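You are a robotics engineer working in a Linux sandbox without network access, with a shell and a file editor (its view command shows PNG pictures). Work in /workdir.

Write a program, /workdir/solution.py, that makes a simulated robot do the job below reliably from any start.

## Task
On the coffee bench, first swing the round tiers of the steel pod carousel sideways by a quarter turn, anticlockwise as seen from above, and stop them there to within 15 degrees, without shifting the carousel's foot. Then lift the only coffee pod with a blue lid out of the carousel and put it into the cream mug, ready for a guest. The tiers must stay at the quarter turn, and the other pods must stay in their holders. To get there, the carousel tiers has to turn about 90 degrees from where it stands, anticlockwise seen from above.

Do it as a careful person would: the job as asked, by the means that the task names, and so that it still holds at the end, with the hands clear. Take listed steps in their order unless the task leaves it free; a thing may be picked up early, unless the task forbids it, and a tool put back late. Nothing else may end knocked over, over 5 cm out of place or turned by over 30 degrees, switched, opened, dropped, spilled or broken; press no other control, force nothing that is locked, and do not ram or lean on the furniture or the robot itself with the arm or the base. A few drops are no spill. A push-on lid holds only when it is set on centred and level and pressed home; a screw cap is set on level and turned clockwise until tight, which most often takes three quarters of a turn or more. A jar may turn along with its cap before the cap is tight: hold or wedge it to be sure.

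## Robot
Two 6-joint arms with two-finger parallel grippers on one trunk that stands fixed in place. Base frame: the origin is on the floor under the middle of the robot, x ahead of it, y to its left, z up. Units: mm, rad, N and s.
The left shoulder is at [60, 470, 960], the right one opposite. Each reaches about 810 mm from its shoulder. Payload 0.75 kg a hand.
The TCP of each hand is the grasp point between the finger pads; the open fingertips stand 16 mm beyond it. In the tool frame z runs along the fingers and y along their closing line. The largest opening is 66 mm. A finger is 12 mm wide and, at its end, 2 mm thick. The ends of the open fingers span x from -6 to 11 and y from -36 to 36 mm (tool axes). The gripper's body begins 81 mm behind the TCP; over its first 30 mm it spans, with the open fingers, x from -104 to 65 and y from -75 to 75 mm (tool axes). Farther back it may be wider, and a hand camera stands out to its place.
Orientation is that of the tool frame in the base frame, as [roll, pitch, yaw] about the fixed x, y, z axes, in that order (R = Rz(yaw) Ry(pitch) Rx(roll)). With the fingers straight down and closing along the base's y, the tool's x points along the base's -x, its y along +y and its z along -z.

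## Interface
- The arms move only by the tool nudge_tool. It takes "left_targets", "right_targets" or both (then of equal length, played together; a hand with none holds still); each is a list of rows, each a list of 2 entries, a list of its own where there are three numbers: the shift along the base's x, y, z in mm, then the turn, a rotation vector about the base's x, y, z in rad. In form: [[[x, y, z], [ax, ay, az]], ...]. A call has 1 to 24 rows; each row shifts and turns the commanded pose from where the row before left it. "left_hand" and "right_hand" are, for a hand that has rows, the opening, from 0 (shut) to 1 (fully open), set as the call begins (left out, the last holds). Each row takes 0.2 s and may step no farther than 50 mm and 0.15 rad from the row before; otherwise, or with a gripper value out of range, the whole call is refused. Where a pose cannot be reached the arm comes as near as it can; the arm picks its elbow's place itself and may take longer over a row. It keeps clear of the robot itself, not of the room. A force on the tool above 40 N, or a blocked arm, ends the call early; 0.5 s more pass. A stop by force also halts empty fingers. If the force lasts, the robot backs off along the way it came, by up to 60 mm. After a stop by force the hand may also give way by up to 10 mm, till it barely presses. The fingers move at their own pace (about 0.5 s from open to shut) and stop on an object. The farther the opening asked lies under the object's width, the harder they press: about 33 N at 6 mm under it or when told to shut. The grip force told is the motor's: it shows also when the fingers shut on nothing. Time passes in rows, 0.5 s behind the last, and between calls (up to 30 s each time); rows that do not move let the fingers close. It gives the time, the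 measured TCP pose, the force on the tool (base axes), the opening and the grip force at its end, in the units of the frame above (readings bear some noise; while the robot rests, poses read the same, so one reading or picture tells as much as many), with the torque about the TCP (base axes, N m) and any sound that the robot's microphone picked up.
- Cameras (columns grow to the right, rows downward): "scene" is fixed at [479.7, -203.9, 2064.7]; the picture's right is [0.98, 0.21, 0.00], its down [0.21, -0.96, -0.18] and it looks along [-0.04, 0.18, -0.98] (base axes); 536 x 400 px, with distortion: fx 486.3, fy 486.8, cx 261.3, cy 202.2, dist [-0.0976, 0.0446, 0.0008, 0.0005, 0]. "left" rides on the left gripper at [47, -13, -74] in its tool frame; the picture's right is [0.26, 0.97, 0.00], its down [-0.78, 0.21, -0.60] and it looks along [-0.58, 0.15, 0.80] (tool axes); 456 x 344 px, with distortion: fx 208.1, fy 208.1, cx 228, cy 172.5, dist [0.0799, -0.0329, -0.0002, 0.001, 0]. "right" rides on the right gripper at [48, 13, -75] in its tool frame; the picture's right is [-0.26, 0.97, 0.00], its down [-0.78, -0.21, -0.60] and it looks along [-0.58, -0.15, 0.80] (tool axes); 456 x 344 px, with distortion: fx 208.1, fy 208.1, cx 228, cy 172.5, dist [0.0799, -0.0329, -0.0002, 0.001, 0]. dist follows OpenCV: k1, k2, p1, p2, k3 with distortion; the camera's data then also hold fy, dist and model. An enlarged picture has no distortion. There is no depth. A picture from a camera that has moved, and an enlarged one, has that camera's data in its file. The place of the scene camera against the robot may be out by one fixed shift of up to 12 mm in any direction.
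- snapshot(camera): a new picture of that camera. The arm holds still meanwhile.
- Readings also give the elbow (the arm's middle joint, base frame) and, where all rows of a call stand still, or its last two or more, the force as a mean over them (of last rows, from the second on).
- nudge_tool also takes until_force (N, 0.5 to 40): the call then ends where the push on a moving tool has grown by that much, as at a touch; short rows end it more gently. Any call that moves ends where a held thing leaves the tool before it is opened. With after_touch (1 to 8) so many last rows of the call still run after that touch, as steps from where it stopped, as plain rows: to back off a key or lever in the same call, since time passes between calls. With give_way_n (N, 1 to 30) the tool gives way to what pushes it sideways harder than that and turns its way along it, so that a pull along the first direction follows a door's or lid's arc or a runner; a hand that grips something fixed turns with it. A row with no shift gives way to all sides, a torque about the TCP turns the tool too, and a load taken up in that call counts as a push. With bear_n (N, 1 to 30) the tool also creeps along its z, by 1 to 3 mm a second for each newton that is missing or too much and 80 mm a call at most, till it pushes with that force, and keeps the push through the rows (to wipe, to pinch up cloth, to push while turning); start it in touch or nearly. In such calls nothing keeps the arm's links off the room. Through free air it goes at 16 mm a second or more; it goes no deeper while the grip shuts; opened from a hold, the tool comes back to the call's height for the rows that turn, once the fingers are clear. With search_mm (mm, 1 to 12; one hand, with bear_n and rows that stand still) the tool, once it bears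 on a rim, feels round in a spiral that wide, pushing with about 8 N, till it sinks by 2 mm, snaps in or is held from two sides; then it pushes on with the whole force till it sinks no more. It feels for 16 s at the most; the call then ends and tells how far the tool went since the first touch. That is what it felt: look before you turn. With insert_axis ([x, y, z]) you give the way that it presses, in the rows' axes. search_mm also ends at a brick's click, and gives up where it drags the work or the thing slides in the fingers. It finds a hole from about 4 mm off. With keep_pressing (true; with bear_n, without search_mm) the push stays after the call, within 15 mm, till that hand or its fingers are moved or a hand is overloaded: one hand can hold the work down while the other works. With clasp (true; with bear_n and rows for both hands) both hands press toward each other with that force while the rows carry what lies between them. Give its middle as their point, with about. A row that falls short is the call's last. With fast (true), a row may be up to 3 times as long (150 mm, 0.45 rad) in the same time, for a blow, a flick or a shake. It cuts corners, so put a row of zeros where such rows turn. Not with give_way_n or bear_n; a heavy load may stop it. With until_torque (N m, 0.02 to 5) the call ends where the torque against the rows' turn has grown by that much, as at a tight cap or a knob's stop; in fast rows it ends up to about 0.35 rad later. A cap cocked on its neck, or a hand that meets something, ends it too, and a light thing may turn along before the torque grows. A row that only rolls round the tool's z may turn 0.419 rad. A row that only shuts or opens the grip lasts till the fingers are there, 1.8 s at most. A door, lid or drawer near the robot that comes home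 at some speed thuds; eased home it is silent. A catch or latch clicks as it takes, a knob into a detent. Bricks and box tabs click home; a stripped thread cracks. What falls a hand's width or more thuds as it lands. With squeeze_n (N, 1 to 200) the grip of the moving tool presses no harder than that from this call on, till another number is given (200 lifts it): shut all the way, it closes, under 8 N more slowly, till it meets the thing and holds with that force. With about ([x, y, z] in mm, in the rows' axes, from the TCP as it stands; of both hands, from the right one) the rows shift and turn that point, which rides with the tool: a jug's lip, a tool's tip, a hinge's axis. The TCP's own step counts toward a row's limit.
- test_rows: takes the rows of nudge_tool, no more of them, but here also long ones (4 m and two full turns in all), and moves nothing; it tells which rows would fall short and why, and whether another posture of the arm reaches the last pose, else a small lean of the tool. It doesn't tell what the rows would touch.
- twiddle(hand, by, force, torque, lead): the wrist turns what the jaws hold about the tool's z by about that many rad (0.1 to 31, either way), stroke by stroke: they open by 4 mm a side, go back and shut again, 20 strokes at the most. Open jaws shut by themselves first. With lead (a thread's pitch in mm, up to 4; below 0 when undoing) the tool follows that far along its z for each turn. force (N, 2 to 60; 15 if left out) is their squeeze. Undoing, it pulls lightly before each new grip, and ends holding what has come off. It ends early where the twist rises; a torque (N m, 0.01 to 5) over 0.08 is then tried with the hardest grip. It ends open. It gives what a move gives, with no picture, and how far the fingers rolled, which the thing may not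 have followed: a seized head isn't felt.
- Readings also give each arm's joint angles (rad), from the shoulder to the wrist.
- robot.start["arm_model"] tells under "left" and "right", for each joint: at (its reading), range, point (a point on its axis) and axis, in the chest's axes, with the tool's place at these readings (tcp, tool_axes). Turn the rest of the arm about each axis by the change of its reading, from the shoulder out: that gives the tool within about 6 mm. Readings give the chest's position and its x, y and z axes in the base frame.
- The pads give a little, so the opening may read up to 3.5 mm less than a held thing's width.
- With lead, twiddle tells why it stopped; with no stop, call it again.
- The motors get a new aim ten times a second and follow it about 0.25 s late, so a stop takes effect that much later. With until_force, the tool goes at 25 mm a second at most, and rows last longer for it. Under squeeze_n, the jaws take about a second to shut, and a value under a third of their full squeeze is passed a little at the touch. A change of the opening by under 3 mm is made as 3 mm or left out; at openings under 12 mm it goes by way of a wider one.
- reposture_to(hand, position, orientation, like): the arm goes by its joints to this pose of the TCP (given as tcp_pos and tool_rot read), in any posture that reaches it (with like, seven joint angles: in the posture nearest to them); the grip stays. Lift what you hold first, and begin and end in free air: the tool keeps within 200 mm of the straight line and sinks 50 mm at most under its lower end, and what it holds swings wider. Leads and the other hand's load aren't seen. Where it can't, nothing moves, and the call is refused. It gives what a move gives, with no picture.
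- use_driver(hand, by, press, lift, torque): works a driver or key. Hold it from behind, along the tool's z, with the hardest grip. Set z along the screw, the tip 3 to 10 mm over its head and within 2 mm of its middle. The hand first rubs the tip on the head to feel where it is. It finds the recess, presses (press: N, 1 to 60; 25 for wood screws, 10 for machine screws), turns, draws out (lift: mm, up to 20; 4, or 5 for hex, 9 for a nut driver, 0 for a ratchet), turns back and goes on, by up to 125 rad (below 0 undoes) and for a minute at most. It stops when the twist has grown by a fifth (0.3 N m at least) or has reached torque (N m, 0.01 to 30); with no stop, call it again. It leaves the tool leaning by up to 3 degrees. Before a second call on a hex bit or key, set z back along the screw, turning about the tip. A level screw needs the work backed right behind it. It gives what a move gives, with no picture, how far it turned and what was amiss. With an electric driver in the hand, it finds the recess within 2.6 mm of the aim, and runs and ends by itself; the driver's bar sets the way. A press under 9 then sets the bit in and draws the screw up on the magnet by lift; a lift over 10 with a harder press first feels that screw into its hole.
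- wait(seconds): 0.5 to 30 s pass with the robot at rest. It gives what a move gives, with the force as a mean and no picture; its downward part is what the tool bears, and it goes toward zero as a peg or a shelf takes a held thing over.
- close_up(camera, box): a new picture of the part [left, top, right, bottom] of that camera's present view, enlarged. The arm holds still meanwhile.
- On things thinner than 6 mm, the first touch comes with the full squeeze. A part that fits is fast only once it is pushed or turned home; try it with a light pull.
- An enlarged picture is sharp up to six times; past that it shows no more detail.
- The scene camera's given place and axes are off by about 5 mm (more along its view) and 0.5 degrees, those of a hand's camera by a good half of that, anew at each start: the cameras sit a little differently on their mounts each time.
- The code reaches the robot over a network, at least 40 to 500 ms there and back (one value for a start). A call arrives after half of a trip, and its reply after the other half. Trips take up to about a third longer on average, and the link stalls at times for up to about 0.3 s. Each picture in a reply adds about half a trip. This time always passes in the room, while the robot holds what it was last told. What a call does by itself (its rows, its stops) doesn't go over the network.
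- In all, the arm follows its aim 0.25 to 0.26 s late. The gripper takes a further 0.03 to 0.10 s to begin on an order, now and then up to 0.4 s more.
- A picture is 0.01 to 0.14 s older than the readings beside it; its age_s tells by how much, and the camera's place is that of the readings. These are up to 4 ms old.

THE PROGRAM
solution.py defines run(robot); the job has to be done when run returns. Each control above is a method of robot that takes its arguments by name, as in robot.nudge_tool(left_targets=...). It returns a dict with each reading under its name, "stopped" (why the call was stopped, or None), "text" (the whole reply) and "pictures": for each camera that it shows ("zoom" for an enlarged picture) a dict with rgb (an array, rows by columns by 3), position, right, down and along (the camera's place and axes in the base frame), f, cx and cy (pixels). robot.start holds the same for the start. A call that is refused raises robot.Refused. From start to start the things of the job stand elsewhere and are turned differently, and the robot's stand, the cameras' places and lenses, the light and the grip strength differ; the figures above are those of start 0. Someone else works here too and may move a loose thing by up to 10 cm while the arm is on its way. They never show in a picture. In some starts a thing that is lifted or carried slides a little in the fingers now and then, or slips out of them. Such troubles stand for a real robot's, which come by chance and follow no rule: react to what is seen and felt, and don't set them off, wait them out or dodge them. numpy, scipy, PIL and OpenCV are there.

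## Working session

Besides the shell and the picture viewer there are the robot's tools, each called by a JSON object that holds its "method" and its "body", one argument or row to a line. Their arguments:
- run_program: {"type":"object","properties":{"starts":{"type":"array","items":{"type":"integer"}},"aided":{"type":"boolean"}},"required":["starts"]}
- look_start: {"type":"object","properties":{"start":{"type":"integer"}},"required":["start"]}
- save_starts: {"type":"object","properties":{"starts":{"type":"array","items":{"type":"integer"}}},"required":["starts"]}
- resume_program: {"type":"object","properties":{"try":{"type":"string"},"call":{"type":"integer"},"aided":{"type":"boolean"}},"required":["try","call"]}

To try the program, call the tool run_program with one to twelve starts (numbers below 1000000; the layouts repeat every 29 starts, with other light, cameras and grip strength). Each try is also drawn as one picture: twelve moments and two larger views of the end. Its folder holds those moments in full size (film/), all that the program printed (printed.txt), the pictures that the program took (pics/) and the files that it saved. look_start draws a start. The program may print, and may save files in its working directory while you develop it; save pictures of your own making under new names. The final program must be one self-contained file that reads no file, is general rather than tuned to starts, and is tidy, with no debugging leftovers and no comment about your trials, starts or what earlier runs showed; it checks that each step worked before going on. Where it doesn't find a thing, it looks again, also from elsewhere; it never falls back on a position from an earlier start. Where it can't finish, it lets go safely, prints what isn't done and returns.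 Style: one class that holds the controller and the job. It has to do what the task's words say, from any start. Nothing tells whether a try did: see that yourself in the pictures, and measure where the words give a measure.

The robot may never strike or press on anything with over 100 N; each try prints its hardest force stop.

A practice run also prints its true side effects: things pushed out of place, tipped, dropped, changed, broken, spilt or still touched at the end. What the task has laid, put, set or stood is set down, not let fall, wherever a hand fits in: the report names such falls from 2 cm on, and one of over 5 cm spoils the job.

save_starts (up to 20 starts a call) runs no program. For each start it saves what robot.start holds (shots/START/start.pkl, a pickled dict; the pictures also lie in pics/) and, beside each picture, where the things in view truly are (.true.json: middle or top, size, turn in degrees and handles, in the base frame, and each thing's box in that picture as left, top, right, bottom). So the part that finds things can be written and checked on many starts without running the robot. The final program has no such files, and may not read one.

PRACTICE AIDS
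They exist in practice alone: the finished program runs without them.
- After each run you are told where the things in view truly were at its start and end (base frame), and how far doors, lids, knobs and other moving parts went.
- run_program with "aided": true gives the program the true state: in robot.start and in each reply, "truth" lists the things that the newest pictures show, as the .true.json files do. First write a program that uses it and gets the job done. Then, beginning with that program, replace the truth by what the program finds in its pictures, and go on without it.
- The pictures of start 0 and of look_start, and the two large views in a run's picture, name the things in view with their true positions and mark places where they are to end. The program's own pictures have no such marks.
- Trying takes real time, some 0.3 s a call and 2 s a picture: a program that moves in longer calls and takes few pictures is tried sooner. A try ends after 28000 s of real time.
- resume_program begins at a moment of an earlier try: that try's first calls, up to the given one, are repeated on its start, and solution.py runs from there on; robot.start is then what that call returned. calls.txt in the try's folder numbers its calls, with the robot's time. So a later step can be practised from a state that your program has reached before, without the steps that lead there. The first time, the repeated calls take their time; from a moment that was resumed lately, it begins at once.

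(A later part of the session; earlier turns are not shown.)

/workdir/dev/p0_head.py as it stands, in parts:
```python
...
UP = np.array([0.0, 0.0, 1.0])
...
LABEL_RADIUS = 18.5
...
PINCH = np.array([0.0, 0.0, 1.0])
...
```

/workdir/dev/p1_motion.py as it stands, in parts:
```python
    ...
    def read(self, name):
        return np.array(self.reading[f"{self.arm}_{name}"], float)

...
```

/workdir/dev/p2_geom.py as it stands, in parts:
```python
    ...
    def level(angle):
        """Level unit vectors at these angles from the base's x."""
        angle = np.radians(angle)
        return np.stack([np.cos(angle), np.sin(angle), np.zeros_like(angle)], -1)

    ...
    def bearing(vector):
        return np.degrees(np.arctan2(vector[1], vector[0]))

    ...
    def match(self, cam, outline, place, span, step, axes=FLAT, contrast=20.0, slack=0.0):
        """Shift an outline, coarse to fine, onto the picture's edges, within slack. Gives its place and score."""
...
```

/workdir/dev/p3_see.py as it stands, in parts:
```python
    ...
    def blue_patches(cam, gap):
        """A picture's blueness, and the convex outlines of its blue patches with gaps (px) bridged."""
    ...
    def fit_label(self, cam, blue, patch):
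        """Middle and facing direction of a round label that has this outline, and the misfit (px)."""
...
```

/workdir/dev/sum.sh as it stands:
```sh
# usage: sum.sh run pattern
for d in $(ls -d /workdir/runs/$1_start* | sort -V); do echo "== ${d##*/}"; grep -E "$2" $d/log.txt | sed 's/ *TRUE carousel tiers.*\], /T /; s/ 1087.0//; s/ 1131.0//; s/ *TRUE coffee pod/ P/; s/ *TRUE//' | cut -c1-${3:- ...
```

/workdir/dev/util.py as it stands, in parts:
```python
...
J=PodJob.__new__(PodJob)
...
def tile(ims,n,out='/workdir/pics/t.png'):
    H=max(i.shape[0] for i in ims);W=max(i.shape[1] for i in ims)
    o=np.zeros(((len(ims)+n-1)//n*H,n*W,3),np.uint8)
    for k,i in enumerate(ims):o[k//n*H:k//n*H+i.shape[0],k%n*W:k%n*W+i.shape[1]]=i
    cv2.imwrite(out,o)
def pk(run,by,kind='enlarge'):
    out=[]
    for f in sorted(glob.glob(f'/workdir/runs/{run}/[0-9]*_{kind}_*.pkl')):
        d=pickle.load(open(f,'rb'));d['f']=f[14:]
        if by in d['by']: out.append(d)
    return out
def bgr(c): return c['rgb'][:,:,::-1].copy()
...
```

{"method": "run_program", "body": {
  "starts": [30,58,34,31,6776],
  "aided": true
}}

```text
start 30: the program ran to its end; ended at 127 s after 86 calls; force stops 0; side effects: none; picture: runs/017_start30/film.png
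truly, at the start (base frame, mm): carousel tiers middle [570.0, 115.0, 1019.0], turned to 0.0 degrees (shut 0.0, open 360.0); coffee pod middle [600.0, 161.0, 1109.0], turned -30.0 degrees; mug middle [435.0, -20.0, 977.0], turned -171.0 degrees; large cup button middle [463.0, 270.0, 1158.0], slid to -0.0 (shut 0.0, open 3.0); small cup button middle [463.0, 360.0, 1158.0], slid to -0.0 (shut 0.0, open 3.0); toaster cancel button middle [460.0, -465.0, 968.0], slid to -0.0 (shut 0.0, open 2.0); toaster browning dial middle [457.0, -525.0, 968.0], turned to 100.0 degrees (shut 0.0, open 250.0); brewer lid middle [519.0, 315.0, 1205.0], turned to -0.0 degrees (shut 0.0, open 80.0); toaster lever middle [565.0, -495.0, 1053.0], slid to -0.0 (shut 0.0, open 76.0); brass weight middle [450.0, -290.0, 955.0], turned -90.0 degrees; toaster middle [582.0, -495.0, 1025.0], turned -90.0 degrees; coffee pod middle [522.0, 142.0, 977.0], turned 150.0 degrees; coffee pod middle [522.0, 87.0, 977.0], turned -150.0 degrees; pod coffee brewer middle [590.0, 315.0, 1076.0], turned -90.0 degrees; syrup pump middle [604.0, -15.0, 1276.0], slid to -0.0 (shut 0.0, open 20.0); coffee pod middle [570.0, 60.0, 977.0], turned -90.0 degrees
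truly, at the end (base frame, mm): carousel tiers middle [570.0, 115.0, 1019.0], turned to 87.0 degrees (shut 0.0, open 360.0); coffee pod middle [453.0, -20.0, 959.0], turned 23.0 degrees; mug middle [435.0, -20.0, 977.0], turned -171.0 degrees; toaster cancel button middle [460.0, -465.0, 968.0], slid to -0.0 (shut 0.0, open 2.0); toaster browning dial middle [457.0, -525.0, 968.0], turned to 100.0 degrees (shut 0.0, open 250.0); small cup button middle [463.0, 360.0, 1158.0], slid to -0.0 (shut 0.0, open 3.0); brewer lid middle [519.0, 315.0, 1205.0], turned to -0.0 degrees (shut 0.0, open 80.0); toaster lever middle [565.0, -495.0, 1053.0], slid to -0.0 (shut 0.0, open 76.0); coffee pod middle [545.0, 164.0, 977.0], turned 117.0 degrees; coffee pod middle [540.0, 69.0, 977.0], turned -123.0 degrees; brass weight middle [450.0, -290.0, 955.0], turned -90.0 degrees; toaster middle [582.0, -495.0, 1025.0], turned -90.0 degrees; pod carousel middle [570.0, 115.0, 1037.0], turned -90.0 degrees; coffee pod middle [600.0, 161.0, 977.0], turned 57.0 degrees; syrup pump middle [604.0, -15.0, 1276.0], slid to -0.0 (shut 0.0, open 20.0); coffee pod middle [595.0, 66.0, 977.0], turned -63.0 degrees
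truly, parts that move: carousel tiers turns from 0 (shut) to 360 (open) degrees: 0 at the start, 0 to 87.3 on the way, 87 at the end; large cup button slides from 0 (shut) to 3 (open) mm: -0 at the start, -0 to -0 on the way, -0 at the end; small cup button slides from 0 (shut) to 3 (open) mm: -0 at the start, -0 to -0 on the way, -0 at the end; toaster cancel button slides from 0 (shut) to 2 (open) mm: -0 at the start, -0 to -0 on the way, -0 at the end; toaster browning dial turns from 0 (shut) to 250 (open) degrees: 100 at the start, 100 to 100 on the way, 100 at the end; brewer lid turns from 0 (shut) to 80 (open) degrees: -0 at the start, -0 to -0 on the way, -0 at the end; toaster lever slides from 0 (shut) to 76 (open) mm: -0 at the start, -0 to -0 on the way, -0 at the end; syrup pump slides from 0 (shut) to 20 (open) mm: -0 at the start, -0 to -0 on the way, -0 at the end
goal 90.0

start 58: the program ran to its end; ended at 158 s after 107 calls; force stops 0; side effects: pod on the floor; pod was dropped, not set down; picture: runs/017_start58/film.png
truly, at the start (base frame, mm): carousel tiers middle [620.0, 15.0, 1019.0], turned to 0.0 degrees (shut 0.0, open 360.0); coffee pod middle [650.0, 61.0, 1109.0], turned -30.0 degrees; mug middle [490.0, -137.0, 977.0], turned 178.0 degrees; small cup button middle [513.0, 260.0, 1158.0], slid to -0.0 (shut 0.0, open 3.0); toaster cancel button middle [510.0, -565.0, 968.0], slid to -0.0 (shut 0.0, open 2.0); brass weight middle [500.0, -390.0, 955.0], turned -90.0 degrees; toaster browning dial middle [507.0, -625.0, 968.0], turned to 100.0 degrees (shut 0.0, open 250.0); sugar packet dish middle [550.0, 385.0, 960.0], turned -90.0 degrees; sugar packet middle [550.0, 385.0, 948.0], turned -82.0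 degrees; toaster lever middle [615.0, -595.0, 1053.0], slid to -0.0 (shut 0.0, open 76.0); brewer lid middle [569.0, 215.0, 1205.0], turned to -0.0 degrees (shut 0.0, open 80.0); toaster middle [632.0, -595.0, 1025.0], turned -90.0 degrees; painted glass bowl middle [670.0, -340.0, 993.0], turned -90.0 degrees
truly, at the end (base frame, mm): carousel tiers middle [621.0, 15.0, 1019.0], turned to 123.8 degrees (shut 0.0, open 360.0); coffee pod middle [408.0, 195.0, 21.0], turned 28.0 degrees; mug middle [490.0, -137.0, 977.0], turned 178.0 degrees; small cup button middle [513.0, 260.0, 1158.0], slid to -0.0 (shut 0.0, open 3.0); sugar packet dish middle [550.0, 385.0, 960.0], turned -90.0 degrees; sugar packet middle [550.0, 385.0, 948.0], turned -82.0 degrees; large cup button middle [513.0, 170.0, 1158.0], slid to -0.0 (shut 0.0, open 3.0); brewer lid middle [569.0, 215.0, 1205.0], turned to -0.0 degrees (shut 0.0, open 80.0); syrup pump middle [654.0, -115.0, 1276.0], slid to -0.0 (shut 0.0, open 20.0)
truly, parts that move: carousel tiers turns from 0 (shut) to 360 (open) degrees: 0 at the start, 0 to 125.6 on the way, 123.8 at the end; small cup button slides from 0 (shut) to 3 (open) mm: -0 at the start, -0 to -0 on the way, -0 at the end; toaster cancel button slides from 0 (shut) to 2 (open) mm: -0 at the start, -0 to -0 on the way, -0 at the end; toaster browning dial turns from 0 (shut) to 250 (open) degrees: 100 at the start, 100 to 100 on the way, 100 at the end; toaster lever slides from 0 (shut) to 76 (open) mm: -0 at the start, -0 to -0 on the way, -0 at the end; brewer lid turns from 0 (shut) to 80 (open) degrees: -0 at the start, -0 to -0 on the way, -0 at the end; large cup button slides from 0 (shut) to 3 (open) mm: -0 at the start, -0 to -0 on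 the way, -0 at the end; syrup pump slides from 0 (shut) to 20 (open) mm: -0 at the start, -0 to -0 on the way, -0 at the end
goal 50.0
Not done: the quarter turn of the tiers and the blue pod into the mug (the carousel with the blue pod is not to be seen)

start 34: the program ran to its end; ended at 178 s after 148 calls; force stops 0; side effects: none; picture: runs/017_start34/film.png
truly, at the start (base frame, mm): carousel tiers middle [520.0, 115.0, 1019.0], turned to 0.0 degrees (shut 0.0, open 360.0); coffee pod middle [550.0, 161.0, 1109.0], turned -30.0 degrees; mug middle [388.0, -115.0, 977.0], turned -100.0 degrees; large cup button middle [413.0, 270.0, 1158.0], slid to -0.0 (shut 0.0, open 3.0); brewer lid middle [469.0, 315.0, 1205.0], turned to -0.0 degrees (shut 0.0, open 80.0); toaster cancel button middle [410.0, -465.0, 968.0], slid to -0.0 (shut 0.0, open 2.0); toaster browning dial middle [407.0, -525.0, 968.0], turned to 100.0 degrees (shut 0.0, open 250.0); toaster lever middle [515.0, -495.0, 1053.0], slid to -0.0 (shut 0.0, open 76.0); toaster middle [532.0, -495.0, 1025.0], turned -90.0 degrees; brass weight middle [400.0, -290.0, 955.0], turned -90.0 degrees; coffee pod middle [472.0, 142.0, 977.0], turned 150.0 degrees; coffee pod middle [472.0, 87.0, 977.0], turned -150.0 degrees; pod coffee brewer middle [540.0, 315.0, 1076.0], turned -90.0 degrees; syrup pump middle [554.0, -15.0, 1276.0], slid to -0.0 (shut 0.0, open 20.0); coffee pod middle [520.0, 60.0, 977.0], turned -90.0 degrees; pod carousel middle [520.0, 115.0, 1037.0], turned -90.0 degrees
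truly, at the end (base frame, mm): carousel tiers middle [520.0, 115.0, 1019.0], turned to 20.0 degrees (shut 0.0, open 360.0); coffee pod middle [392.0, -94.0, 959.0], turned -93.0 degrees; mug middle [388.0, -115.0, 977.0], turned -100.0 degrees; toaster cancel button middle [410.0, -465.0, 968.0], slid to -0.0 (shut 0.0, open 2.0); toaster browning dial middle [407.0, -525.0, 968.0], turned to 100.0 degrees (shut 0.0, open 250.0); toaster lever middle [515.0, -495.0, 1053.0], slid to -0.0 (shut 0.0, open 76.0); brewer lid middle [469.0, 315.0, 1205.0], turned to -0.0 degrees (shut 0.0, open 80.0); toaster middle [532.0, -495.0, 1025.0], turned -90.0 degrees; coffee pod middle [466.0, 125.0, 977.0], turned 170.0 degrees; brass weight middle [400.0, -290.0, 955.0], turned -90.0 degrees; coffee pod middle [485.0, 73.0, 977.0], turned -130.0 degrees; syrup pump middle [554.0, -15.0, 1276.0], slid to -0.0 (shut 0.0, open 20.0); coffee pod middle [539.0, 63.0, 977.0], turned -70.0 degrees; pod carousel middle [520.0, 115.0, 1037.0], turned -90.0 degrees; coffee pod middle [555.0, 157.0, 977.0], turned 50.0 degrees; syrup bottle middle [570.0, -15.0, 1077.0], turned -90.0 degrees
truly, parts that move: carousel tiers turns from 0 (shut) to 360 (open) degrees: 0 at the start, 0 to 65.7 on the way, 20 at the end; large cup button slides from 0 (shut) to 3 (open) mm: -0 at the start, -0 to -0 on the way, -0 at the end; brewer lid turns from 0 (shut) to 80 (open) degrees: -0 at the start, -0 to -0 on the way, -0 at the end; toaster cancel button slides from 0 (shut) to 2 (open) mm: -0 at the start, -0 to -0 on the way, -0 at the end; toaster browning dial turns from 0 (shut) to 250 (open) degrees: 100 at the start, 100 to 100 on the way, 100 at the end; toaster lever slides from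 0 (shut) to 76 (open) mm: -0 at the start, -0 to -0 on the way, -0 at the end; syrup pump slides from 0 (shut) to 20 (open) mm: -0 at the start, -0 to -0 on the way, -0 at the end
goal 20.0

start 31: the program ran to its end; ended at 328 s after 244 calls; force stops 0; side effects: none; picture: runs/017_start31/film.png
truly, at the start (base frame, mm): carousel tiers middle [570.0, 65.0, 1019.0], turned to 0.0 degrees (shut 0.0, open 360.0); coffee pod middle [600.0, 111.0, 1109.0], turned -30.0 degrees; mug middle [464.0, -101.0, 977.0], turned -163.0 degrees; toaster cancel button middle [460.0, -515.0, 968.0], slid to -0.0 (shut 0.0, open 2.0); toaster browning dial middle [457.0, -575.0, 968.0], turned to 100.0 degrees (shut 0.0, open 250.0); sugar packet dish middle [500.0, 435.0, 960.0], turned -90.0 degrees; brass weight middle [450.0, -340.0, 955.0], turned -90.0 degrees; sugar packet middle [500.0, 435.0, 948.0], turned -82.0 degrees; toaster lever middle [565.0, -545.0, 1053.0], slid to -0.0 (shut 0.0, open 76.0); brewer lid middle [519.0, 265.0, 1205.0], turned to -0.0 degrees (shut 0.0, open 80.0); toaster middle [582.0, -545.0, 1025.0], turned -90.0 degrees; pod coffee brewer middle [590.0, 265.0, 1076.0], turned -90.0 degrees; dark roast pouch middle [680.0, 435.0, 1065.0], turned -80.0 degrees; painted glass bowl middle [620.0, -290.0, 993.0], turned -90.0 degrees; brewer water tank middle [681.0, 265.0, 1132.0], turned -90.0 degrees
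truly, at the end (base frame, mm): carousel tiers middle [570.0, 65.0, 1019.0], turned to 146.1 degrees (shut 0.0, open 360.0); coffee pod middle [487.0, -94.0, 959.0], turned 85.0 degrees; mug middle [464.0, -101.0, 977.0], turned -163.0 degrees; toaster cancel button middle [460.0, -515.0, 968.0], slid to -0.0 (shut 0.0, open 2.0); brewer lid middle [519.0, 265.0, 1205.0], turned to -0.0 degrees (shut 0.0, open 80.0); toaster browning dial middle [457.0, -575.0, 968.0], turned to 100.0 degrees (shut 0.0, open 250.0); coffee pod middle [515.0, 69.0, 977.0], turned 176.0 degrees; brass weight middle [450.0, -340.0, 955.0], turned -90.0 degrees; toaster lever middle [565.0, -545.0, 1053.0], slid to -0.0 (shut 0.0, open 76.0); coffee pod middle [546.0, 114.0, 977.0], turned 116.0 degrees; syrup pump middle [604.0, -65.0, 1276.0], slid to -0.0 (shut 0.0, open 20.0); toaster middle [582.0, -545.0, 1025.0], turned -90.0 degrees; coffee pod middle [601.0, 111.0, 977.0], turned 56.0 degrees; pod carousel middle [570.0, 65.0, 1037.0], turned -90.0 degrees; coffee pod middle [594.0, 16.0, 977.0], turned -64.0 degrees; pod coffee brewer middle [590.0, 265.0, 1076.0], turned -90.0 degrees
truly, parts that move: carousel tiers turns from 0 (shut) to 360 (open) degrees: 0 at the start, 0 to 146.1 on the way, 146.1 at the end; toaster cancel button slides from 0 (shut) to 2 (open) mm: -0 at the start, -0 to -0 on the way, -0 at the end; toaster browning dial turns from 0 (shut) to 250 (open) degrees: 100 at the start, 100 to 100 on the way, 100 at the end; toaster lever slides from 0 (shut) to 76 (open) mm: -0 at the start, -0 to -0 on the way, -0 at the end; brewer lid turns from 0 (shut) to 80 (open) degrees: -0 at the start, -0 to -0 on the way, -0 at the end; syrup pump slides from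 0 (shut) to 20 (open) mm: -0 at the start, -0 to -0 on the way, -0 at the end
goal 150.0

start 6776: the program ran to its end; ended at 430 s after 298 calls; force stops 0; side effects: none; picture: runs/017_start6776/film.png
truly, at the start (base frame, mm): carousel tiers middle [620.0, 65.0, 1019.0], turned to 0.0 degrees (shut 0.0, open 360.0); coffee pod middle [650.0, 111.0, 1109.0], turned -30.0 degrees; mug middle [487.0, -119.0, 977.0], turned 115.0 degrees; toaster cancel button middle [510.0, -515.0, 968.0], slid to -0.0 (shut 0.0, open 2.0); toaster browning dial middle [507.0, -575.0, 968.0], turned to 100.0 degrees (shut 0.0, open 250.0); brass weight middle [500.0, -340.0, 955.0], turned -90.0 degrees; sugar packet dish middle [550.0, 435.0, 960.0], turned -90.0 degrees; sugar packet middle [550.0, 435.0, 948.0], turned -82.0 degrees; toaster lever middle [615.0, -545.0, 1053.0], slid to -0.0 (shut 0.0, open 76.0); brewer lid middle [569.0, 265.0, 1205.0], turned to -0.0 degrees (shut 0.0, open 80.0); toaster middle [632.0, -545.0, 1025.0], turned -90.0 degrees; pod coffee brewer middle [640.0, 265.0, 1076.0], turned -90.0 degrees; painted glass bowl middle [670.0, -290.0, 993.0], turned -90.0 degrees
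truly, at the end (base frame, mm): carousel tiers middle [620.0, 65.0, 1019.0], turned to 134.9 degrees (shut 0.0, open 360.0); coffee pod middle [503.0, -136.0, 959.0], turned 116.0 degrees; mug middle [487.0, -119.0, 977.0], turned 115.0 degrees; coffee pod middle [567.0, 79.0, 977.0], turned 165.0 degrees; syrup pump middle [654.0, -65.0, 1276.0], slid to -0.0 (shut 0.0, open 20.0); coffee pod middle [606.0, 118.0, 977.0], turned 105.0 degrees; coffee pod middle [634.0, 12.0, 977.0], turned -75.0 degrees; brewer lid middle [569.0, 265.0, 1205.0], turned to -0.0 degrees (shut 0.0, open 80.0); syrup bottle middle [670.0, -65.0, 1077.0], turned -90.0 degrees; pod carousel middle [620.0, 65.0, 1037.0], turned -90.0 degrees; coffee pod middle [659.0, 104.0, 977.0], turned 45.0 degrees; coffee pod middle [673.0, 51.0, 977.0], turned -15.0 degrees; pod coffee brewer middle [640.0, 265.0, 1076.0], turned -90.0 degrees; sugar packet dish middle [550.0, 435.0, 960.0], turned -90.0 degrees; brewer water tank middle [731.0, 265.0, 1132.0], turned -90.0 degrees; brass weight middle [500.0, -340.0, 955.0], turned -90.0 degrees
truly, parts that move: carousel tiers turns from 0 (shut) to 360 (open) degrees: 0 at the start, 0 to 135 on the way, 134.9 at the end; toaster cancel button slides from 0 (shut) to 2 (open) mm: -0 at the start, -0 to -0 on the way, -0 at the end; toaster browning dial turns from 0 (shut) to 250 (open) degrees: 100 at the start, 100 to 100 on the way, 100 at the end; toaster lever slides from 0 (shut) to 76 (open) mm: -0 at the start, -0 to -0 on the way, -0 at the end; brewer lid turns from 0 (shut) to 80 (open) degrees: -0 at the start, -0 to -0 on the way, -0 at the end; syrup pump slides from 0 (shut) to 20 (open) mm: -0 at the start, -0 to -0 on the way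, -0 at the end; large cup button slides from 0 (shut) to 3 (open) mm: -0 at the start, -0 to -0 on the way, -0 at the end; small cup button slides from 0 (shut) to 3 (open) mm: -0 at the start, -0 to -0 on the way, -0 at the end
goal 140.0
Trying again: the hand camera does not make out the pod
```

View /workdir/runs/017_start58/film.png

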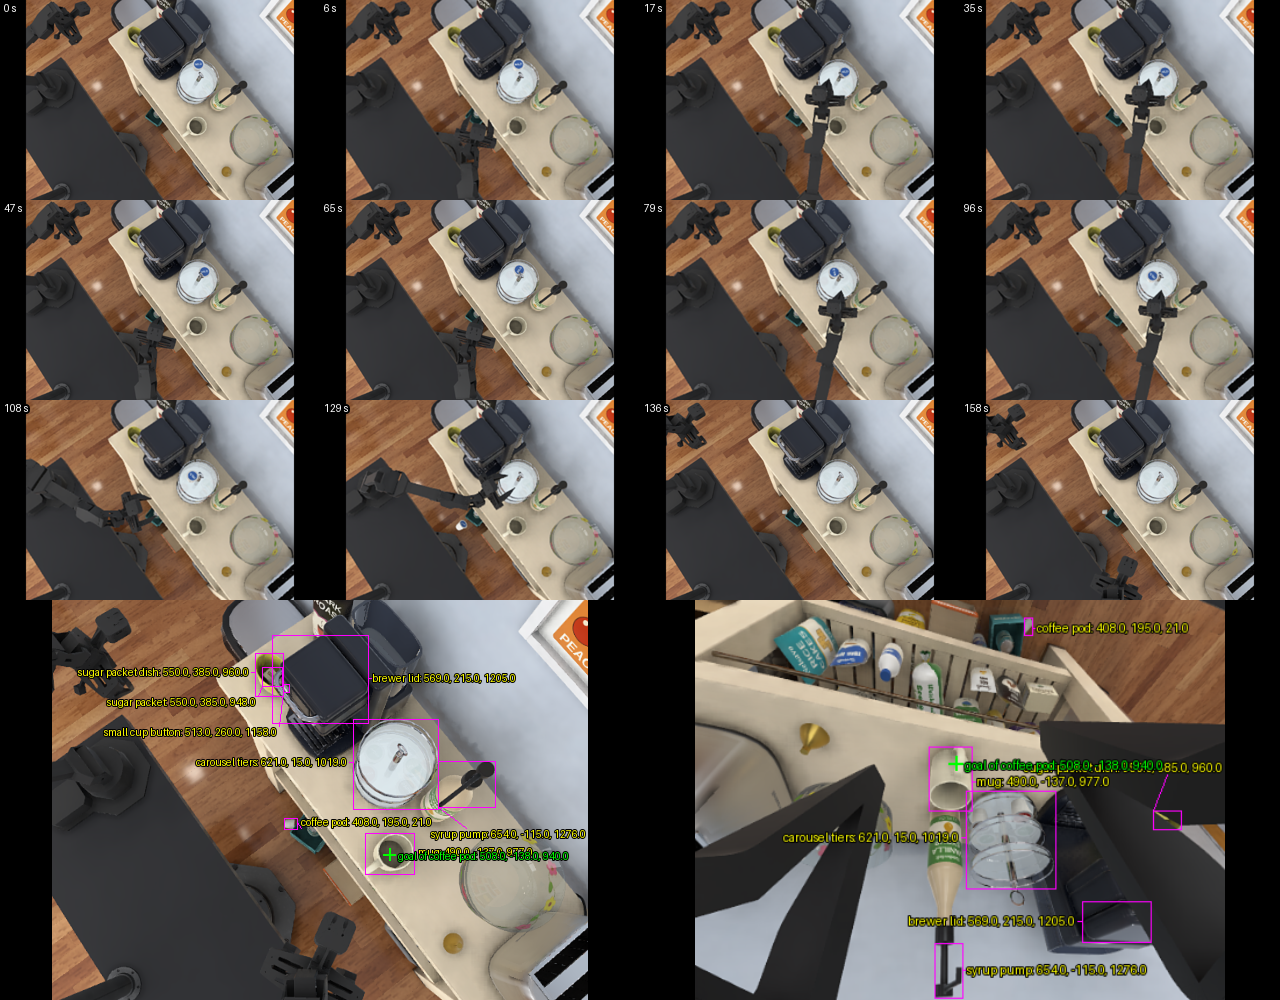

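```bash
cd /workdir && cut -c1-170 runs/017_start58/log.txt | sed -n '30,150p'
```

```text
#13 plan_carry -> (left 82)
STEP use right
STEP stroke 176.00 48.00 -1.00
  #14 t13 r 1 [378.9 -29.1 1180.3] e [-1.0 -1.2 -1.6] h40/t61/r0 s497 F16 w0.0/26 
  #15 t16 r 10 [562.2 26.5 1141.6] e [0.4 -1.4 -10.1] h47/t70/r-19 s496 F31 w0.0/25 
      TRUE coffee pod ([650.0, 57.0, 1109.0], 0)
  #16 t17 r 4 [563.6 28.1 1150.3] e [1.8 0.2 -1.4] h47/t70/r-19 s580 F29 w0.0/26 
      TRUE coffee pod ([650.0, 20.0, 1109.0], 0)
  #17 t18 r 4 [561.6 28.3 1131.7] e [-0.2 0.4 1.0] h47/t70/r-19 s583 F33 w0.0/25 
  #18 t20 r 5 [561.1 27.5 1115.7] e [-0.685 -0.362 0.016] h47/t70/r-19 s574 F32 w0.0/26 
  #19 t25 r 22 [582.9 -35.2 1117.7] e [-1.8 -0.1 2.0] h47/t70/r-19 s567 F27 w0.0/25 
  #20 t27 r 4 [584.8 -36.3 1143.1] e [0.1 -1.2 2.4] h47/t70/r-19 s542 F9 w0.0/27 
  #21 t29 r 7 [379.3 -26.1 1181.6] e [-0.6 1.8 9.6] h40/t60/r0 s552 F19 w0.0/26 
#22 find_label -> [650.3 17.7 1131.0]
#23 find_label -> [650.3 16.7 1131.0]
#23 find_carousel -> ([620.1 11.7 1087.0] [650.3 16.7 1131.0] arr) 0.54
#23 plan_carry -> (None None)
#23 plan_carry -> (None None)
#23 plan_carry -> (None None)
#23 plan_carry -> (left 82)
STEP use right
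STEP stroke 176.00 48.00 -4.00
  #24 t31 r 1 [378.0 -26.7 1181.4] e [-1.3 -0.6 -0.2] h40/t61/r-1 s499 F18 w0.0/26 
  #25 t33 r 10 [562.0 27.2 1139.3] e [-0.0 -0.3 -12.4] h47/t70/r-19 s499 F31 w0.0/25 
  #26 t35 r 5 [563.6 28.1 1150.4] e [1.6 0.6 -1.3] h47/t70/r-19 s580 F22 w0.0/26 
  #27 t36 r 4 [562.0 27.2 1129.7] e [-0.0 -0.3 2.0] h47/t70/r-19 s583 F32 w0.0/26 
  #28 t38 r 5 [561.0 27.3 1113.7] e [-1.0 -0.2 1.0] h47/t70/r-19 s573 F30 w0.0/25 
  #29 t43 r 22 [582.9 -36.0 1113.9] e [-2.0 -0.5 1.2] h47/t70/r-19 s565 F15 w0.0/26 
      TRUE carousel tiers ([620.0, 15.0, 1019.0], 3.1)
      TRUE coffee pod ([650.0, 22.0, 1109.0], 0)
  #30 t45 r 4 [584.0 -35.9 1140.1] e [-0.9 -0.4 2.4] h47/t70/r-19 s540 F9 w0.0/26 
  #31 t47 r 7 [379.8 -27.6 1181.0] e [-0.3 0.7 9.0] h40/t60/r-0 s551 F20 w0.0/26 
#32 find_label -> [649.9 19.4 1131.0]
#33 find_label -> [650.0 18.3 1131.0]
#33 find_carousel -> ([619.9 11.9 1087.0] [650.0 18.3 1131.0] arr) 0.55
#33 plan_carry -> (None None)
#33 plan_carry -> (None None)
#33 plan_carry -> (None None)
#33 plan_carry -> (left 82)
STEP use right
STEP stroke 176.00 48.00 -7.00
  #34 t48 r 1 [378.7 -28.0 1180.4] e [-1.1 -0.4 -0.6] h39/t60/r-1 s499 F16 w0.0/26 
  #35 t51 r 10 [561.9 27.9 1140.0] e [0.0 0.2 -11.7] h47/t70/r-19 s499 F31 w0.0/26 
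  #36 t53 r 4 [563.5 27.9 1150.4] e [1.6 0.2 -1.3] h47/t70/r-19 s580 F29 w0.0/26 
  #37 t54 r 5 [562.1 27.1 1126.2] e [0.2 -0.6 1.5] h47/t70/r-19 s583 F33 w0.0/26 
  #38 t56 r 5 [561.8 27.1 1113.7] e [-0.1 -0.6 4.0] h47/t70/r-19 s571 F31 w0.0/25 
  #39 t61 r 22 [582.6 -34.8 1113.6] e [-2.2 0.5 3.9] h47/t70/r-19 s565 F24 w0.0/25 
      TRUE carousel tiers ([620.0, 15.0, 1019.0], 47.5)
      TRUE coffee pod ([637.0, 41.0, 1109.0], 0)
  #40 t62 r 4 [583.9 -34.7 1140.3] e [-0.9 0.6 5.6] h47/t70/r-19 s539 F11 w0.0/26 
  #41 t64 r 7 [379.2 -25.4 1177.7] e [-0.7 2.7 5.7] h40/t60/r0 s551 F19 w0.0/26 
#42 find_label -> [637.0 38.4 1131.0]
#43 find_label -> [637.0 37.4 1131.0]
#43 find_carousel -> ([620.0 11.9 1087.0] [637.0 37.4 1131.0] arr) 0.54
#43 plan_carry -> (None None)
#43 plan_carry -> (None None)
#43 plan_carry -> (None None)
#43 plan_carry -> (left 82)
STEP use right
STEP stroke 176.00 48.00 -7.00
  #44 t66 r 1 [378.4 -26.1 1177.1] e [-0.799 -0.699 -0.599] h40/t60/r-1 s500 F19 w0.0/26 
  #45 t69 r 10 [563.0 26.0 1140.1] e [1.1 -1.7 -11.6] h47/t70/r-19 s499 F31 w0.0/26 
  #46 t71 r 4 [563.7 27.9 1150.8] e [1.8 0.2 -0.9] h47/t70/r-19 s579 F31 w0.0/26 
  #47 t72 r 5 [561.8 27.5 1126.2] e [-0.1 -0.2 1.5] h47/t70/r-19 s583 F32 w0.0/26 
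  #48 t74 r 5 [560.8 27.4 1113.8] e [-1.1 -0.3 4.1] h47/t70/r-19 s571 F30 w0.0/26 
      TRUE carousel tiers ([620.0, 15.0, 1019.0], 47.4)
  #49 t79 r 22 [582.6 -35.2 1113.5] e [-2.2 0.1 3.8] h47/t70/r-19 s565 F16 w0.0/26 
      TRUE carousel tiers ([620.0, 15.0, 1019.0], 91.0)
      TRUE coffee pod ([615.0, 45.0, 1109.0], 0)
  #50 t80 r 4 [584.0 -36.1 1139.5] e [-0.8 -0.8 4.8] h47/t70/r-19 s540 F9 w0.0/25 
      TRUE carousel tiers ([620.0, 15.0, 1019.0], 91.2)
      TRUE coffee pod ([614.0, 45.0, 1109.0], 0)
  #51 t82 r 7 [379.1 -25.4 1179.2] e [-0.9 2.7 7.2] h40/t60/r-0 s551 F19 w0.0/26 
#52 find_label -> [615.4 42.0 1131.0]
#53 find_label -> [615.3 41.4 1131.0]
#53 find_carousel -> ([620.1 11.8 1087.0] [615.3 41.4 1131.0] arr) 0.55
#53 plan_carry -> (None None)
#53 plan_carry -> (None None)
#53 plan_carry -> (None None)
#53 plan_carry -> (left 82)
STEP use right
STEP stroke 188.37 35.63 -7.00
  #54 t84 r 1 [377.8 -25.9 1178.7] e [-1.3 -0.5 -0.5] h40/t61/r-1 s498 F17 w0.0/26 
  #55 t87 r 10 [564.1 9.2 1140.7] e [1.4 -0.6 -11.0] h47/t70/r-19 s497 F28 w0.0/26 
  #56 t89 r 4 [564.1 10.1 1154.9] e [1.4 0.3 3.2] h47/t70/r-19 s570 F7 w0.0/26 
  #57 t90 r 6 [562.6 9.6 1122.4] e [-0.1 -0.2 -2.3] h47/t70/r-19 s573 F30 w0.0/26 
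  #58 t92 r 4 [561.4 9.8 1113.6] e [-1.3 -0.0 3.9] h47/t70/r-19 s559 F28 w0.0/26 
  #59 t96 r 17 [583.4 -35.2 1113.5] e [-1.6 0.2 3.8] h47/t70/r-19 s553 F25 w0.0/25 
      TRUE carousel tiers ([620.0, 15.0, 1019.0], 125.4)
      TRUE coffee pod ([598.0, 37.0, 1109.0], 0)
  #60 t97 r 4 [585.3 -36.2 1137.8] e [0.3 -0.8 3.1] h47/t70/r-19 s540 F10 w0.0/26 
      TRUE carousel tiers ([620.0, 15.0, 1019.0], 125.6)
  #61 t100 r 7 [379.5 -26.0 1178.6] e [-0.6 2.2 6.6] h40/t60/r-0 s551 F18 w0.0/25 
#62 find_label -> [598.2 35.0 1131.0]
#63 find_label -> [599.8 33.4 1131.0]
#63 find_carousel -> ([620.0 11.8 1087.0] [599.8 33.4 1131.0] arr) 0.53
#63 plan_carry -> (None None)
#63 plan_carry -> (None None)
#63 plan_carry -> (None None)
#63 plan_carry -> (left 82)
#63 plan_carry -> (None None)
#63 plan_carry -> (None None)
#63 plan_carry -> (left 82)
STEP restand_pod [599.8 33.4 1131.0] 172.00
#63 plan_carry -> (left 78)
STEP use left
  #64 t104 r 12 [258.4 -473.5 1190.2] e [-1.7 -3.4 10.3] h-0/t20/r0 s498 F9 w0.0/26 
  #65 t105 l 1 [300.3 469.6 1158.5] e [0.001 0.001 0.001] h-0/t0/r0 s466 F1 w65.9/0 
  #66 t108 l 15 [379.1 31.8 1160.0] e [-0.9 0.0 -12.0] h-20/t60/r0 s466 F18 w65.9/0 
STEP pick [599.8 33.4 1131.0] 78
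  #67 t110 l 7 [506.5 43.9 1186.5] e [1.4 -4.5 -2.9] h-9/t64/r-0 s513 F27 w65.9/0 
#69 sight_axes -> arr
#69 calibrate_mount -> cam
#70 fit_label -> ([597.0 37.7 1127.7] [0.021 0.011 1.000] 0.25)
#70 sight_lid -> True offset [-1.6 4.9 -1.4] lean [0.6 -1.2 0.0]
  #71 t112 l 3 [562.4 44.7 1181.9] e [-0.3 0.7 -1.9] h-9/t78/r0 s571 F15 w65.9/0 
#72 fit_label -> ([599.5 40.8 1128.7] [0.008 -0.002 1.000] 0.31)
#72 sight_lid -> True offset [0.1 7.3 -2.0] lean [0.5 -1.7 0.0]
  #73 t114 l 5 [576.9 45.2 1144.9] e [-0.273 0.897 -0.321] h-9/t78/r-0 s570 F8 w65.9/0 
  #74 t116 l 7 [599.7 40.9 1127.3] e [0.8 0.0 -1.9] h-9/t78/r-0 s560 F27 w65.9/0 
  #75 t119 l 1 [600.7 40.1 1127.1] e [1.8 -0.8 -2.1] h-9/t78/r-0 s571 F18 w45.9/9 
```

```bash
cd /workdir && cut -c1-190 runs/017_start58/log.txt | sed -n '150,185p'; ls -d runs/*start58; grep -m4 "coffee pod" runs/*start58/log.txt; sh dev/sum.sh 017 "sight_mug|STEP (rest|pick|set_down|back)|sight_lid -> False|TRUE mug"
```

```text
  #75 t119 l 1 [600.7 40.1 1127.1] e [1.8 -0.8 -2.1] h-9/t78/r-0 s571 F18 w45.9/9 
      TRUE carousel tiers ([620.0, 15.0, 1019.0], 125.5)
      TRUE coffee pod ([598.0, 36.0, 1109.0], 0)
  #77 t122 l 6 [599.7 40.3 1167.5] e [0.798 -0.561 0.279] h-9/t78/r0 s571 F31 w45.9/9 
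      TRUE carousel tiers ([621.0, 15.0, 1019.0], 125.5)
      TRUE coffee pod ([590.0, 38.0, 1151.0], 20)
      TRUE pod carousel ([621.0, 15.0, 1037.0], 0)
  #78 t123 l 5 [550.2 48.4 1165.9] e [0.7 -0.3 -1.3] h-9/t78/r0 s587 F28 w45.8/8 
      TRUE coffee pod ([540.0, 45.0, 1150.0], 21)
STEP set_down [568.5 19.0 1131.0] 78 38.00
  #79 t124 l 2 [556.2 29.3 1169.8] e [-1.5 1.3 2.6] h-9/t78/r0 s554 F27 w45.8/9 
      TRUE coffee pod ([546.0, 27.0, 1154.0], 20)
  #80 t125 l 2 [566.8 27.0 1153.1] e [-0.8 0.5 -1.1] h-9/t78/r0 s570 F29 w45.8/9 
      TRUE coffee pod ([557.0, 24.0, 1137.0], 21)
  #81 t128 l 8 [566.8 28.1 1129.2] e [-0.8 1.6 3.8] h-9/t78/r0 s572 F30 w45.8/8 
      TRUE carousel tiers ([621.0, 15.0, 1019.0], 123.9)
      TRUE coffee pod ([557.0, 25.0, 1113.0], 20)
STEP release
  #82 t129 l 1 [566.6 28.2 1128.9] e [-1.0 1.7 3.5] h-9/t78/r0 s561 F20 w56.8/0  heard: thud
      TRUE carousel tiers ([621.0, 15.0, 1019.0], 123.8)
      TRUE coffee pod ([309.0, 39.0, 770.0], 48)
  #83 t130 l 4 [559.7 25.2 1160.7] e [2.0 -2.8 -6.5] h-9/t78/r-0 s561 F8 w56.8/0  heard: thud, thud, thud
      TRUE coffee pod ([431.0, 237.0, 21.0], 79)
  #84 t132 l 7 [378.9 31.7 1179.4] e [-1.1 -0.1 7.4] h-20/t60/r-0 s572 F21 w56.8/0 
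      TRUE coffee pod ([408.0, 195.0, 21.0], 79)
#85 find_label -> None
#85 find_carousel -> None 0.45
STEP use None
  #86 t136 l 12 [258.6 474.6 1191.5] e [-1.5 4.7 11.6] h0/t20/r0 s522 F9 w56.8/0 
#87 find_label -> None
#87 find_carousel -> None 0.45
STEP look_out left 42
STEP use left
  #88 t137 l 1 [258.1 475.4 1192.7] e [-0.5 0.8 1.2] h1/t20/r-1 s442 F9 w65.8/0 
  #89 t140 l 13 [342.2 129.9 1283.4] e [1.2 -3.1 -5.9] h-30/t42/r-0 s443 F26 w65.8/0 
#90 find_label -> None
runs/016_start58
runs/017_start58
runs/016_start58/log.txt:      TRUE coffee pod ([650.0, 61.0, 1109.0], 0)
runs/016_start58/log.txt:      TRUE coffee pod ([649.0, 62.0, 1109.0], 0)
runs/016_start58/log.txt:      TRUE coffee pod ([648.0, 62.0, 1109.0], 0)
runs/016_start58/log.txt:      TRUE coffee pod ([607.0, 68.0, 1109.0], 0)
runs/017_start58/log.txt:      TRUE coffee pod ([650.0, 61.0, 1109.0], 0)
runs/017_start58/log.txt:      TRUE coffee pod ([650.0, 57.0, 1109.0], 0)
runs/017_start58/log.txt:      TRUE coffee pod ([650.0, 20.0, 1109.0], 0)
runs/017_start58/log.txt:      TRUE coffee pod ([650.0, 22.0, 1109.0], 0)
== 017_start30
 mug ([454.0, -17.0, 977.0], 0)
#56 sight_mug -> True 0.59 change [-8.6 -5.9 1.2]
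#58 sight_mug -> True 0.61 change [1.6 4.2 -0.9]
STEP pick [522.3 147.3] 50
#77 sight_mug -> True 0.42 change [0.849 0.749 -0.184] err [-0.5 -0.6 3.8]
== 017_start31
 mug ([482.0, -95.0, 977.0], 0)
STEP restand_pod [527.9 101.6] 127.00
STEP pick [527.9 101.6] 54
STEP set_down [543.8 114.5] 54 38.00
STEP restand_pod [529.1 100.3] 127.00
STEP pick [529.1 100.3] 54
STEP set_down [543.3 114.4] 54 38.00
STEP restand_pod [526.6 98.8] 132.00
STEP pick [526.6 98.8] 54
STEP set_down [539.6 111.4] 54 38.00
#211 sight_mug -> True 0.59 change [0.4 1.2 4.4]
#213 sight_mug -> True 0.49 change [0.155 0.907 -0.108]
STEP pick [532.3 105.2] 62
#235 sight_mug -> True 0.35 change [0.012 -0.633 -0.225] err [-2.2 -0.7 2.0]
== 017_start34
 mug ([391.0, -96.0, 977.0], 0)
STEP restand_pod [495.4 163.3] 152.00
STEP pick [495.4 163.3] 50
STEP set_down [480.0 141.5] 50 38.00
STEP restand_pod [495.7 161.7] 152.00
STEP pick [495.7 161.7] 50
STEP set_down [480.0 141.6] 50 38.00
#117 sight_mug -> True 0.61 change [11.4 -4.7 9.2]
#120 sight_mug -> True 0.59 change [-5.3 -2.3 1.6]
STEP pick [487.8 152.1] 50
#139 sight_mug -> True 0.35 change [1.5 -0.4 -1.4] err [2.0 -3.2 0.9]
== 017_start58
 mug ([509.0, -138.0, 977.0], 0)
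STEP restand_pod [599.8 33.4] 172.00
STEP pick [599.8 33.4] 78
STEP set_down [568.5 19.0] 78 38.00
STEP back_off
== 017_start6776
 mug ([495.0, -136.0, 977.0], 0)
#10 sight_lid -> False offset [0.000 0.000 0.000] lean [0.000 0.000 0.000]
STEP restand_pod [581.7 83.6] 131.00
STEP pick [581.7 83.6] 66
STEP set_down [595.3 95.6] 66 38.00
STEP restand_pod [581.7 84.9] 131.00
STEP pick [581.7 84.9] 62
STEP set_down [595.4 95.6] 62 38.00
STEP restand_pod [581.6 82.6] 139.00
STEP pick [581.6 82.6] 66
STEP set_down [590.3 90.4] 66 38.00
STEP pick [585.8 92.2] 70
STEP set_down [499.7 56.2 974.0] 60 120
#240 sight_mug -> True 0.59 change [-10.9 10.2 6.2]
#243 sight_mug -> True 0.54 change [-1.3 -0.6 -1.8]
STEP pick [487.9 52.2 974.0] 54
#249 sight_lid -> False offset [-14.7 13.5 2.5] lean [-1.1 -0.8 0.0]
#251 sight_lid -> False offset [-14.7 13.5 2.5] lean [-1.1 -0.8 0.0]
#253 sight_lid -> False offset [-14.7 13.5 2.5] lean [-1.1 -0.8 0.0]
STEP back_off
#264 sight_mug -> True 0.60 change [4.1 -6.2 3.4]
#267 sight_mug -> True 0.30 change [6.6 -3.5 -9.3]
STEP pick [496.7 145.0 974.0] 70
#289 sight_mug -> True 0.31 change [-2.5 4.2 6.7] err [3.4 -1.1 0.5]
```

```bash
cd /workdir && grep -m3 "coffee pod" runs/*start30/log.txt; cat > /tmp/h.py <<'EOF'
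import sys;sys.path.insert(0,'dev')
from util import *
ims=[]
for run in ('012_*','015_*','016_*','017_*'):
  for d in pk(run,'sight_mug'):
    if d['width']>52: continue
    cam=d['cam'];at,att=d['pose'];guess=at+att.apply(PINCH)
    scale=cam['f']/np.linalg.norm(guess-cam['position']);blue,patches=J.blue_patches(cam,scale)
    hd=J.bearing(att.apply(UP));A=np.array([J.level(hd),J.level(hd+90),UP]);o=''
    for p in patches:
        if not .6<cv2.minEnclosingCircle(p)[1]/(LABEL_RADIUS*scale)<2: continue
        s,f,m=J.fit_label(cam,blue,p);o+=' | %4.1f %4.1f %4.1f  %4.1f %4.1f  %.2f'%(*A@(s-guess),*np.degrees(A@f)[:2],m)
        if m<.5:break
    print(d['f'].split('/')[0].ljust(14),'t%.0f'%np.degrees(np.arccos(-att.apply(UP)[2])),d['T']['coffee pod'][1],o)
    ims.append(cv2.resize(bgr(cam),None,fx=.6,fy=.6))
tile(ims[-8:],4)
EOF
python3 /tmp/h.py
```

```text
runs/015_start30/log.txt:      TRUE coffee pod ([600.0, 161.0, 1109.0], 0)
runs/015_start30/log.txt:      TRUE coffee pod ([573.0, 147.0, 1109.0], 0)
runs/015_start30/log.txt:      TRUE coffee pod ([556.0, 143.0, 1109.0], 0)
runs/016_start30/log.txt:      TRUE coffee pod ([600.0, 161.0, 1109.0], 0)
runs/016_start30/log.txt:      TRUE coffee pod ([564.0, 170.0, 1109.0], 0)
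runs/016_start30/log.txt:      TRUE coffee pod ([526.0, 148.0, 1109.0], 0)
runs/017_start30/log.txt:      TRUE coffee pod ([600.0, 161.0, 1109.0], 0)
runs/017_start30/log.txt:      TRUE coffee pod ([568.0, 170.0, 1109.0], 0)
runs/017_start30/log.txt:      TRUE coffee pod ([538.0, 160.0, 1109.0], 0)
012_start0     t78 2 
012_start0     t78 2 
012_start10    t50 1 
012_start10    t50 1 
012_start16    t62 2 
012_start16    t62 2 
012_start19    t70 3  | 29.0 36.2 86.7  -22.4 -30.8  0.46
012_start19    t70 4  | -93.7 -1.9 -12.4  -22.6 -32.7  0.46
012_start6     t62 2 
012_start6     t62 1 
012_start9     t61 1 
012_start9     t62 1 
015_start149   t50 1 
015_start1612  t54 5 
015_start237   t50 2  | -0.3  1.6  0.7  -0.3  0.3  0.57 | -0.7 58.9 23.5  25.2 -39.3  1.33 | -22.3  1.0 14.4  51.2 -6.4  6.14 | 41.5 57.9 -32.8  -9.6 10.1  0.92 | -77.1 -24.7  1.1  22.4 -15.3  8.44
015_start2599  t58 1 
015_start30    t54 1 
015_start384   t65 2 
015_start4176  t62 1 
015_start60    t66 5 
015_start617   t54 2 
015_start6776  t69 3 
015_start6776  t70 3 
015_start90    t62 2 
015_start999   t62 1 
016_start30    t50 1 
016_start31    t61 1 
016_start58    t73 2 
016_start58    t73 2 
016_start6776  t70 0 
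016_start6776  t70 40  | 61.7 -2.3 12.7  21.0 23.2  1.77 | -4.1 -0.9 -2.8   8.8 11.4  0.81
017_start30    t50 2 
017_start31    t62 1 
017_start34    t50 2 
017_start6776  t70 0 
```

View /workdir/pics/t.png

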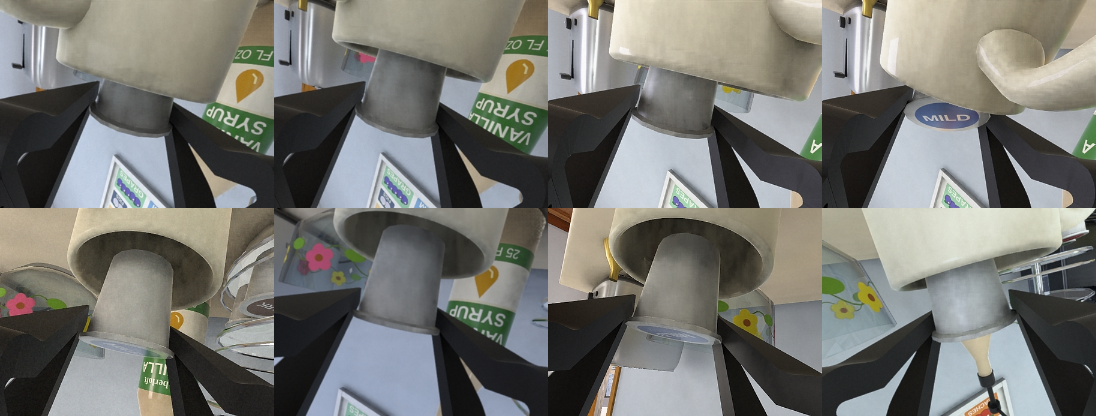

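```bash
cd /workdir && cat > /tmp/s.py <<'EOF'
import glob,re,numpy as np
for f in sorted(glob.glob('/workdir/runs/*/log.txt')):
    L=open(f).read().split('\n');o=[];held=False
    for l in L:
        m=re.match(r'  #\d+ t\d+ \w \d+ \[(.*?)\].* w([\d.]+)/(\d+)',l)
        if m:
            h=30<float(m[2])<52
            if h and not held: o.append('|w%s'%m[2]);z0=None
            held=h;p=np.array(m[1].split(),float);w=m[2]
        m=re.search(r'TRUE coffee pod \(\[(.*?)\], (\d+)',l)
        if m and held:
            q=np.array(m[1].split(','),float)-p
            if z0 is None:z0=q[2]
            o.append('%s'%m[2])
    if o: print(f[14:-8],' '.join(o)[:150])
EOF
python3 /tmp/s.py
```

```text
008_start1 |w47.4 0 1 1 2 2 3 2 2
010_start0 |w47.1 1 1 1 1 1 1 0 0 1 0 0 0 0 0 0
010_start4 |w48.1 0 7 8 9 9 4 9 9 5 6 5 6 6 7 6 6 6
010_start7 |w47.5 0 15 15 16 14 18 17 17 17 17 17 17
011_start13 |w48.4 0 0 1 6 7 6 6 6 6 6
011_start2 |w46.5 0 1 0 1 1 3 1 0 1 0 0 0 0 0 0
011_start4 |w48.1 0 8 7 8 8 1 7 8 8 8 8
011_start5 |w47.8 12 12 12 12 12 7 14 15 15 14 14
011_start8 |w46.5 0 2 1 1 4 1 2 2 2 2 2 2
012_start0 |w47.1 0 0 0 1 1 3 2 2 2 2 2
012_start10 |w46.5 0 1 1 1 1 1 1 1 1
012_start16 |w46.4 2 1 2 1 1 3 2 2 2 2 2
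012_start19 |w47.1 0 0 0 2 4 3 3 3 4 3
012_start6 |w47.5 0 0 1 1 1 2 1 1 2
012_start9 |w47.1 0 1 1 2 1 1 1 1
013_start11 |w47.5 0 1 1 1 0
013_start14 |w46.1 0 0 0 1 0 0 0 2 1 1 2 2
014_start11 |w45.6 0 1 1 3 4 6 6 3 3 2 2
014_start12 |w47.4 0 0 2 3 3 3 2 3 2 3
014_start15 |w46.8 1 1 0 1 2 2 11 11 1 1 1 1 1
015_start149 |w46.2 0 0 0 1 1 1 1 1
015_start1612 |w47.6 0 0 1 2 2 3 4 4 5 5 5 5 5
015_start237 |w46.5 0 1 1 2 3 3 2 3 2 2
015_start2599 |w46.4 1 0 1 1 2 1 2
015_start30 |w47.5 0 0 0 2 2 2 2 2 1 1 1
015_start384 |w47.2 0 0 1 1 1 3 2 2 2
015_start4176 |w46.8 0 0 1 10 10 10 9 |w46.6 0 1 1 1 1 1 1 1 1
015_start60 |w46.6 0 1 1 2 2 2 1 2 5 5
015_start617 |w47.0 0 0 1 1 1 2 2 2
015_start6776 |w47.3 0 1 1 2 2 3 3 2 3 3 2 2 3 3 3 2 3 3
015_start90 |w46.9 0 1 1 2 1 1 2 1
015_start999 |w46.8 0 0 1 0 1 1 1 0 1 1
016_start30 |w47.3 0 1 1 2 2 2 2 1 2
016_start31 |w47.2 0 1 1 0 1 1 1 1 1 0
016_start34 |w47.0 0 0 0 0 1 0 0 |w47.6 0 0 1 1 0 0 0 |w46.7 0 0 0 1 0 0
016_start58 |w46.3 0 0 1 1 1 |w46.1 0 0 0 1 2 1 2 3 2 2 2 3 0 1 2 1
016_start6776 |w47.8 0 0 1 0 1 1 1 2 5 31 1 0 1 1 18 19 19 20 21 40 40 40
017_start30 |w46.6 0 0 1 1 2 1 1 2 2
017_start31 |w46.8 0 0 1 1 0 0 |w47.2 0 1 0 1 0 |w46.8 0 0 1 1 1 1 1 |w47.5 0 0 0 1 1 1 1 1 1 1 0
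017_start34 |w46.7 0 0 0 1 1 0 1 |w46.4 0 0 0 1 0 0 |w47.0 0 0 0 1 1 2 2 2 2 2
017_start58 |w45.9 0 20 21 20 21 20
017_start6776 |w46.8 0 0 1 0 1 0 |w47.3 0 1 0 1 1 0 |w47.1 0 1 1 0 1 0 |w47.3 0 1 1 1 10 13 |w46.5 0 0 1 0 0 1 1 1 0 1
```

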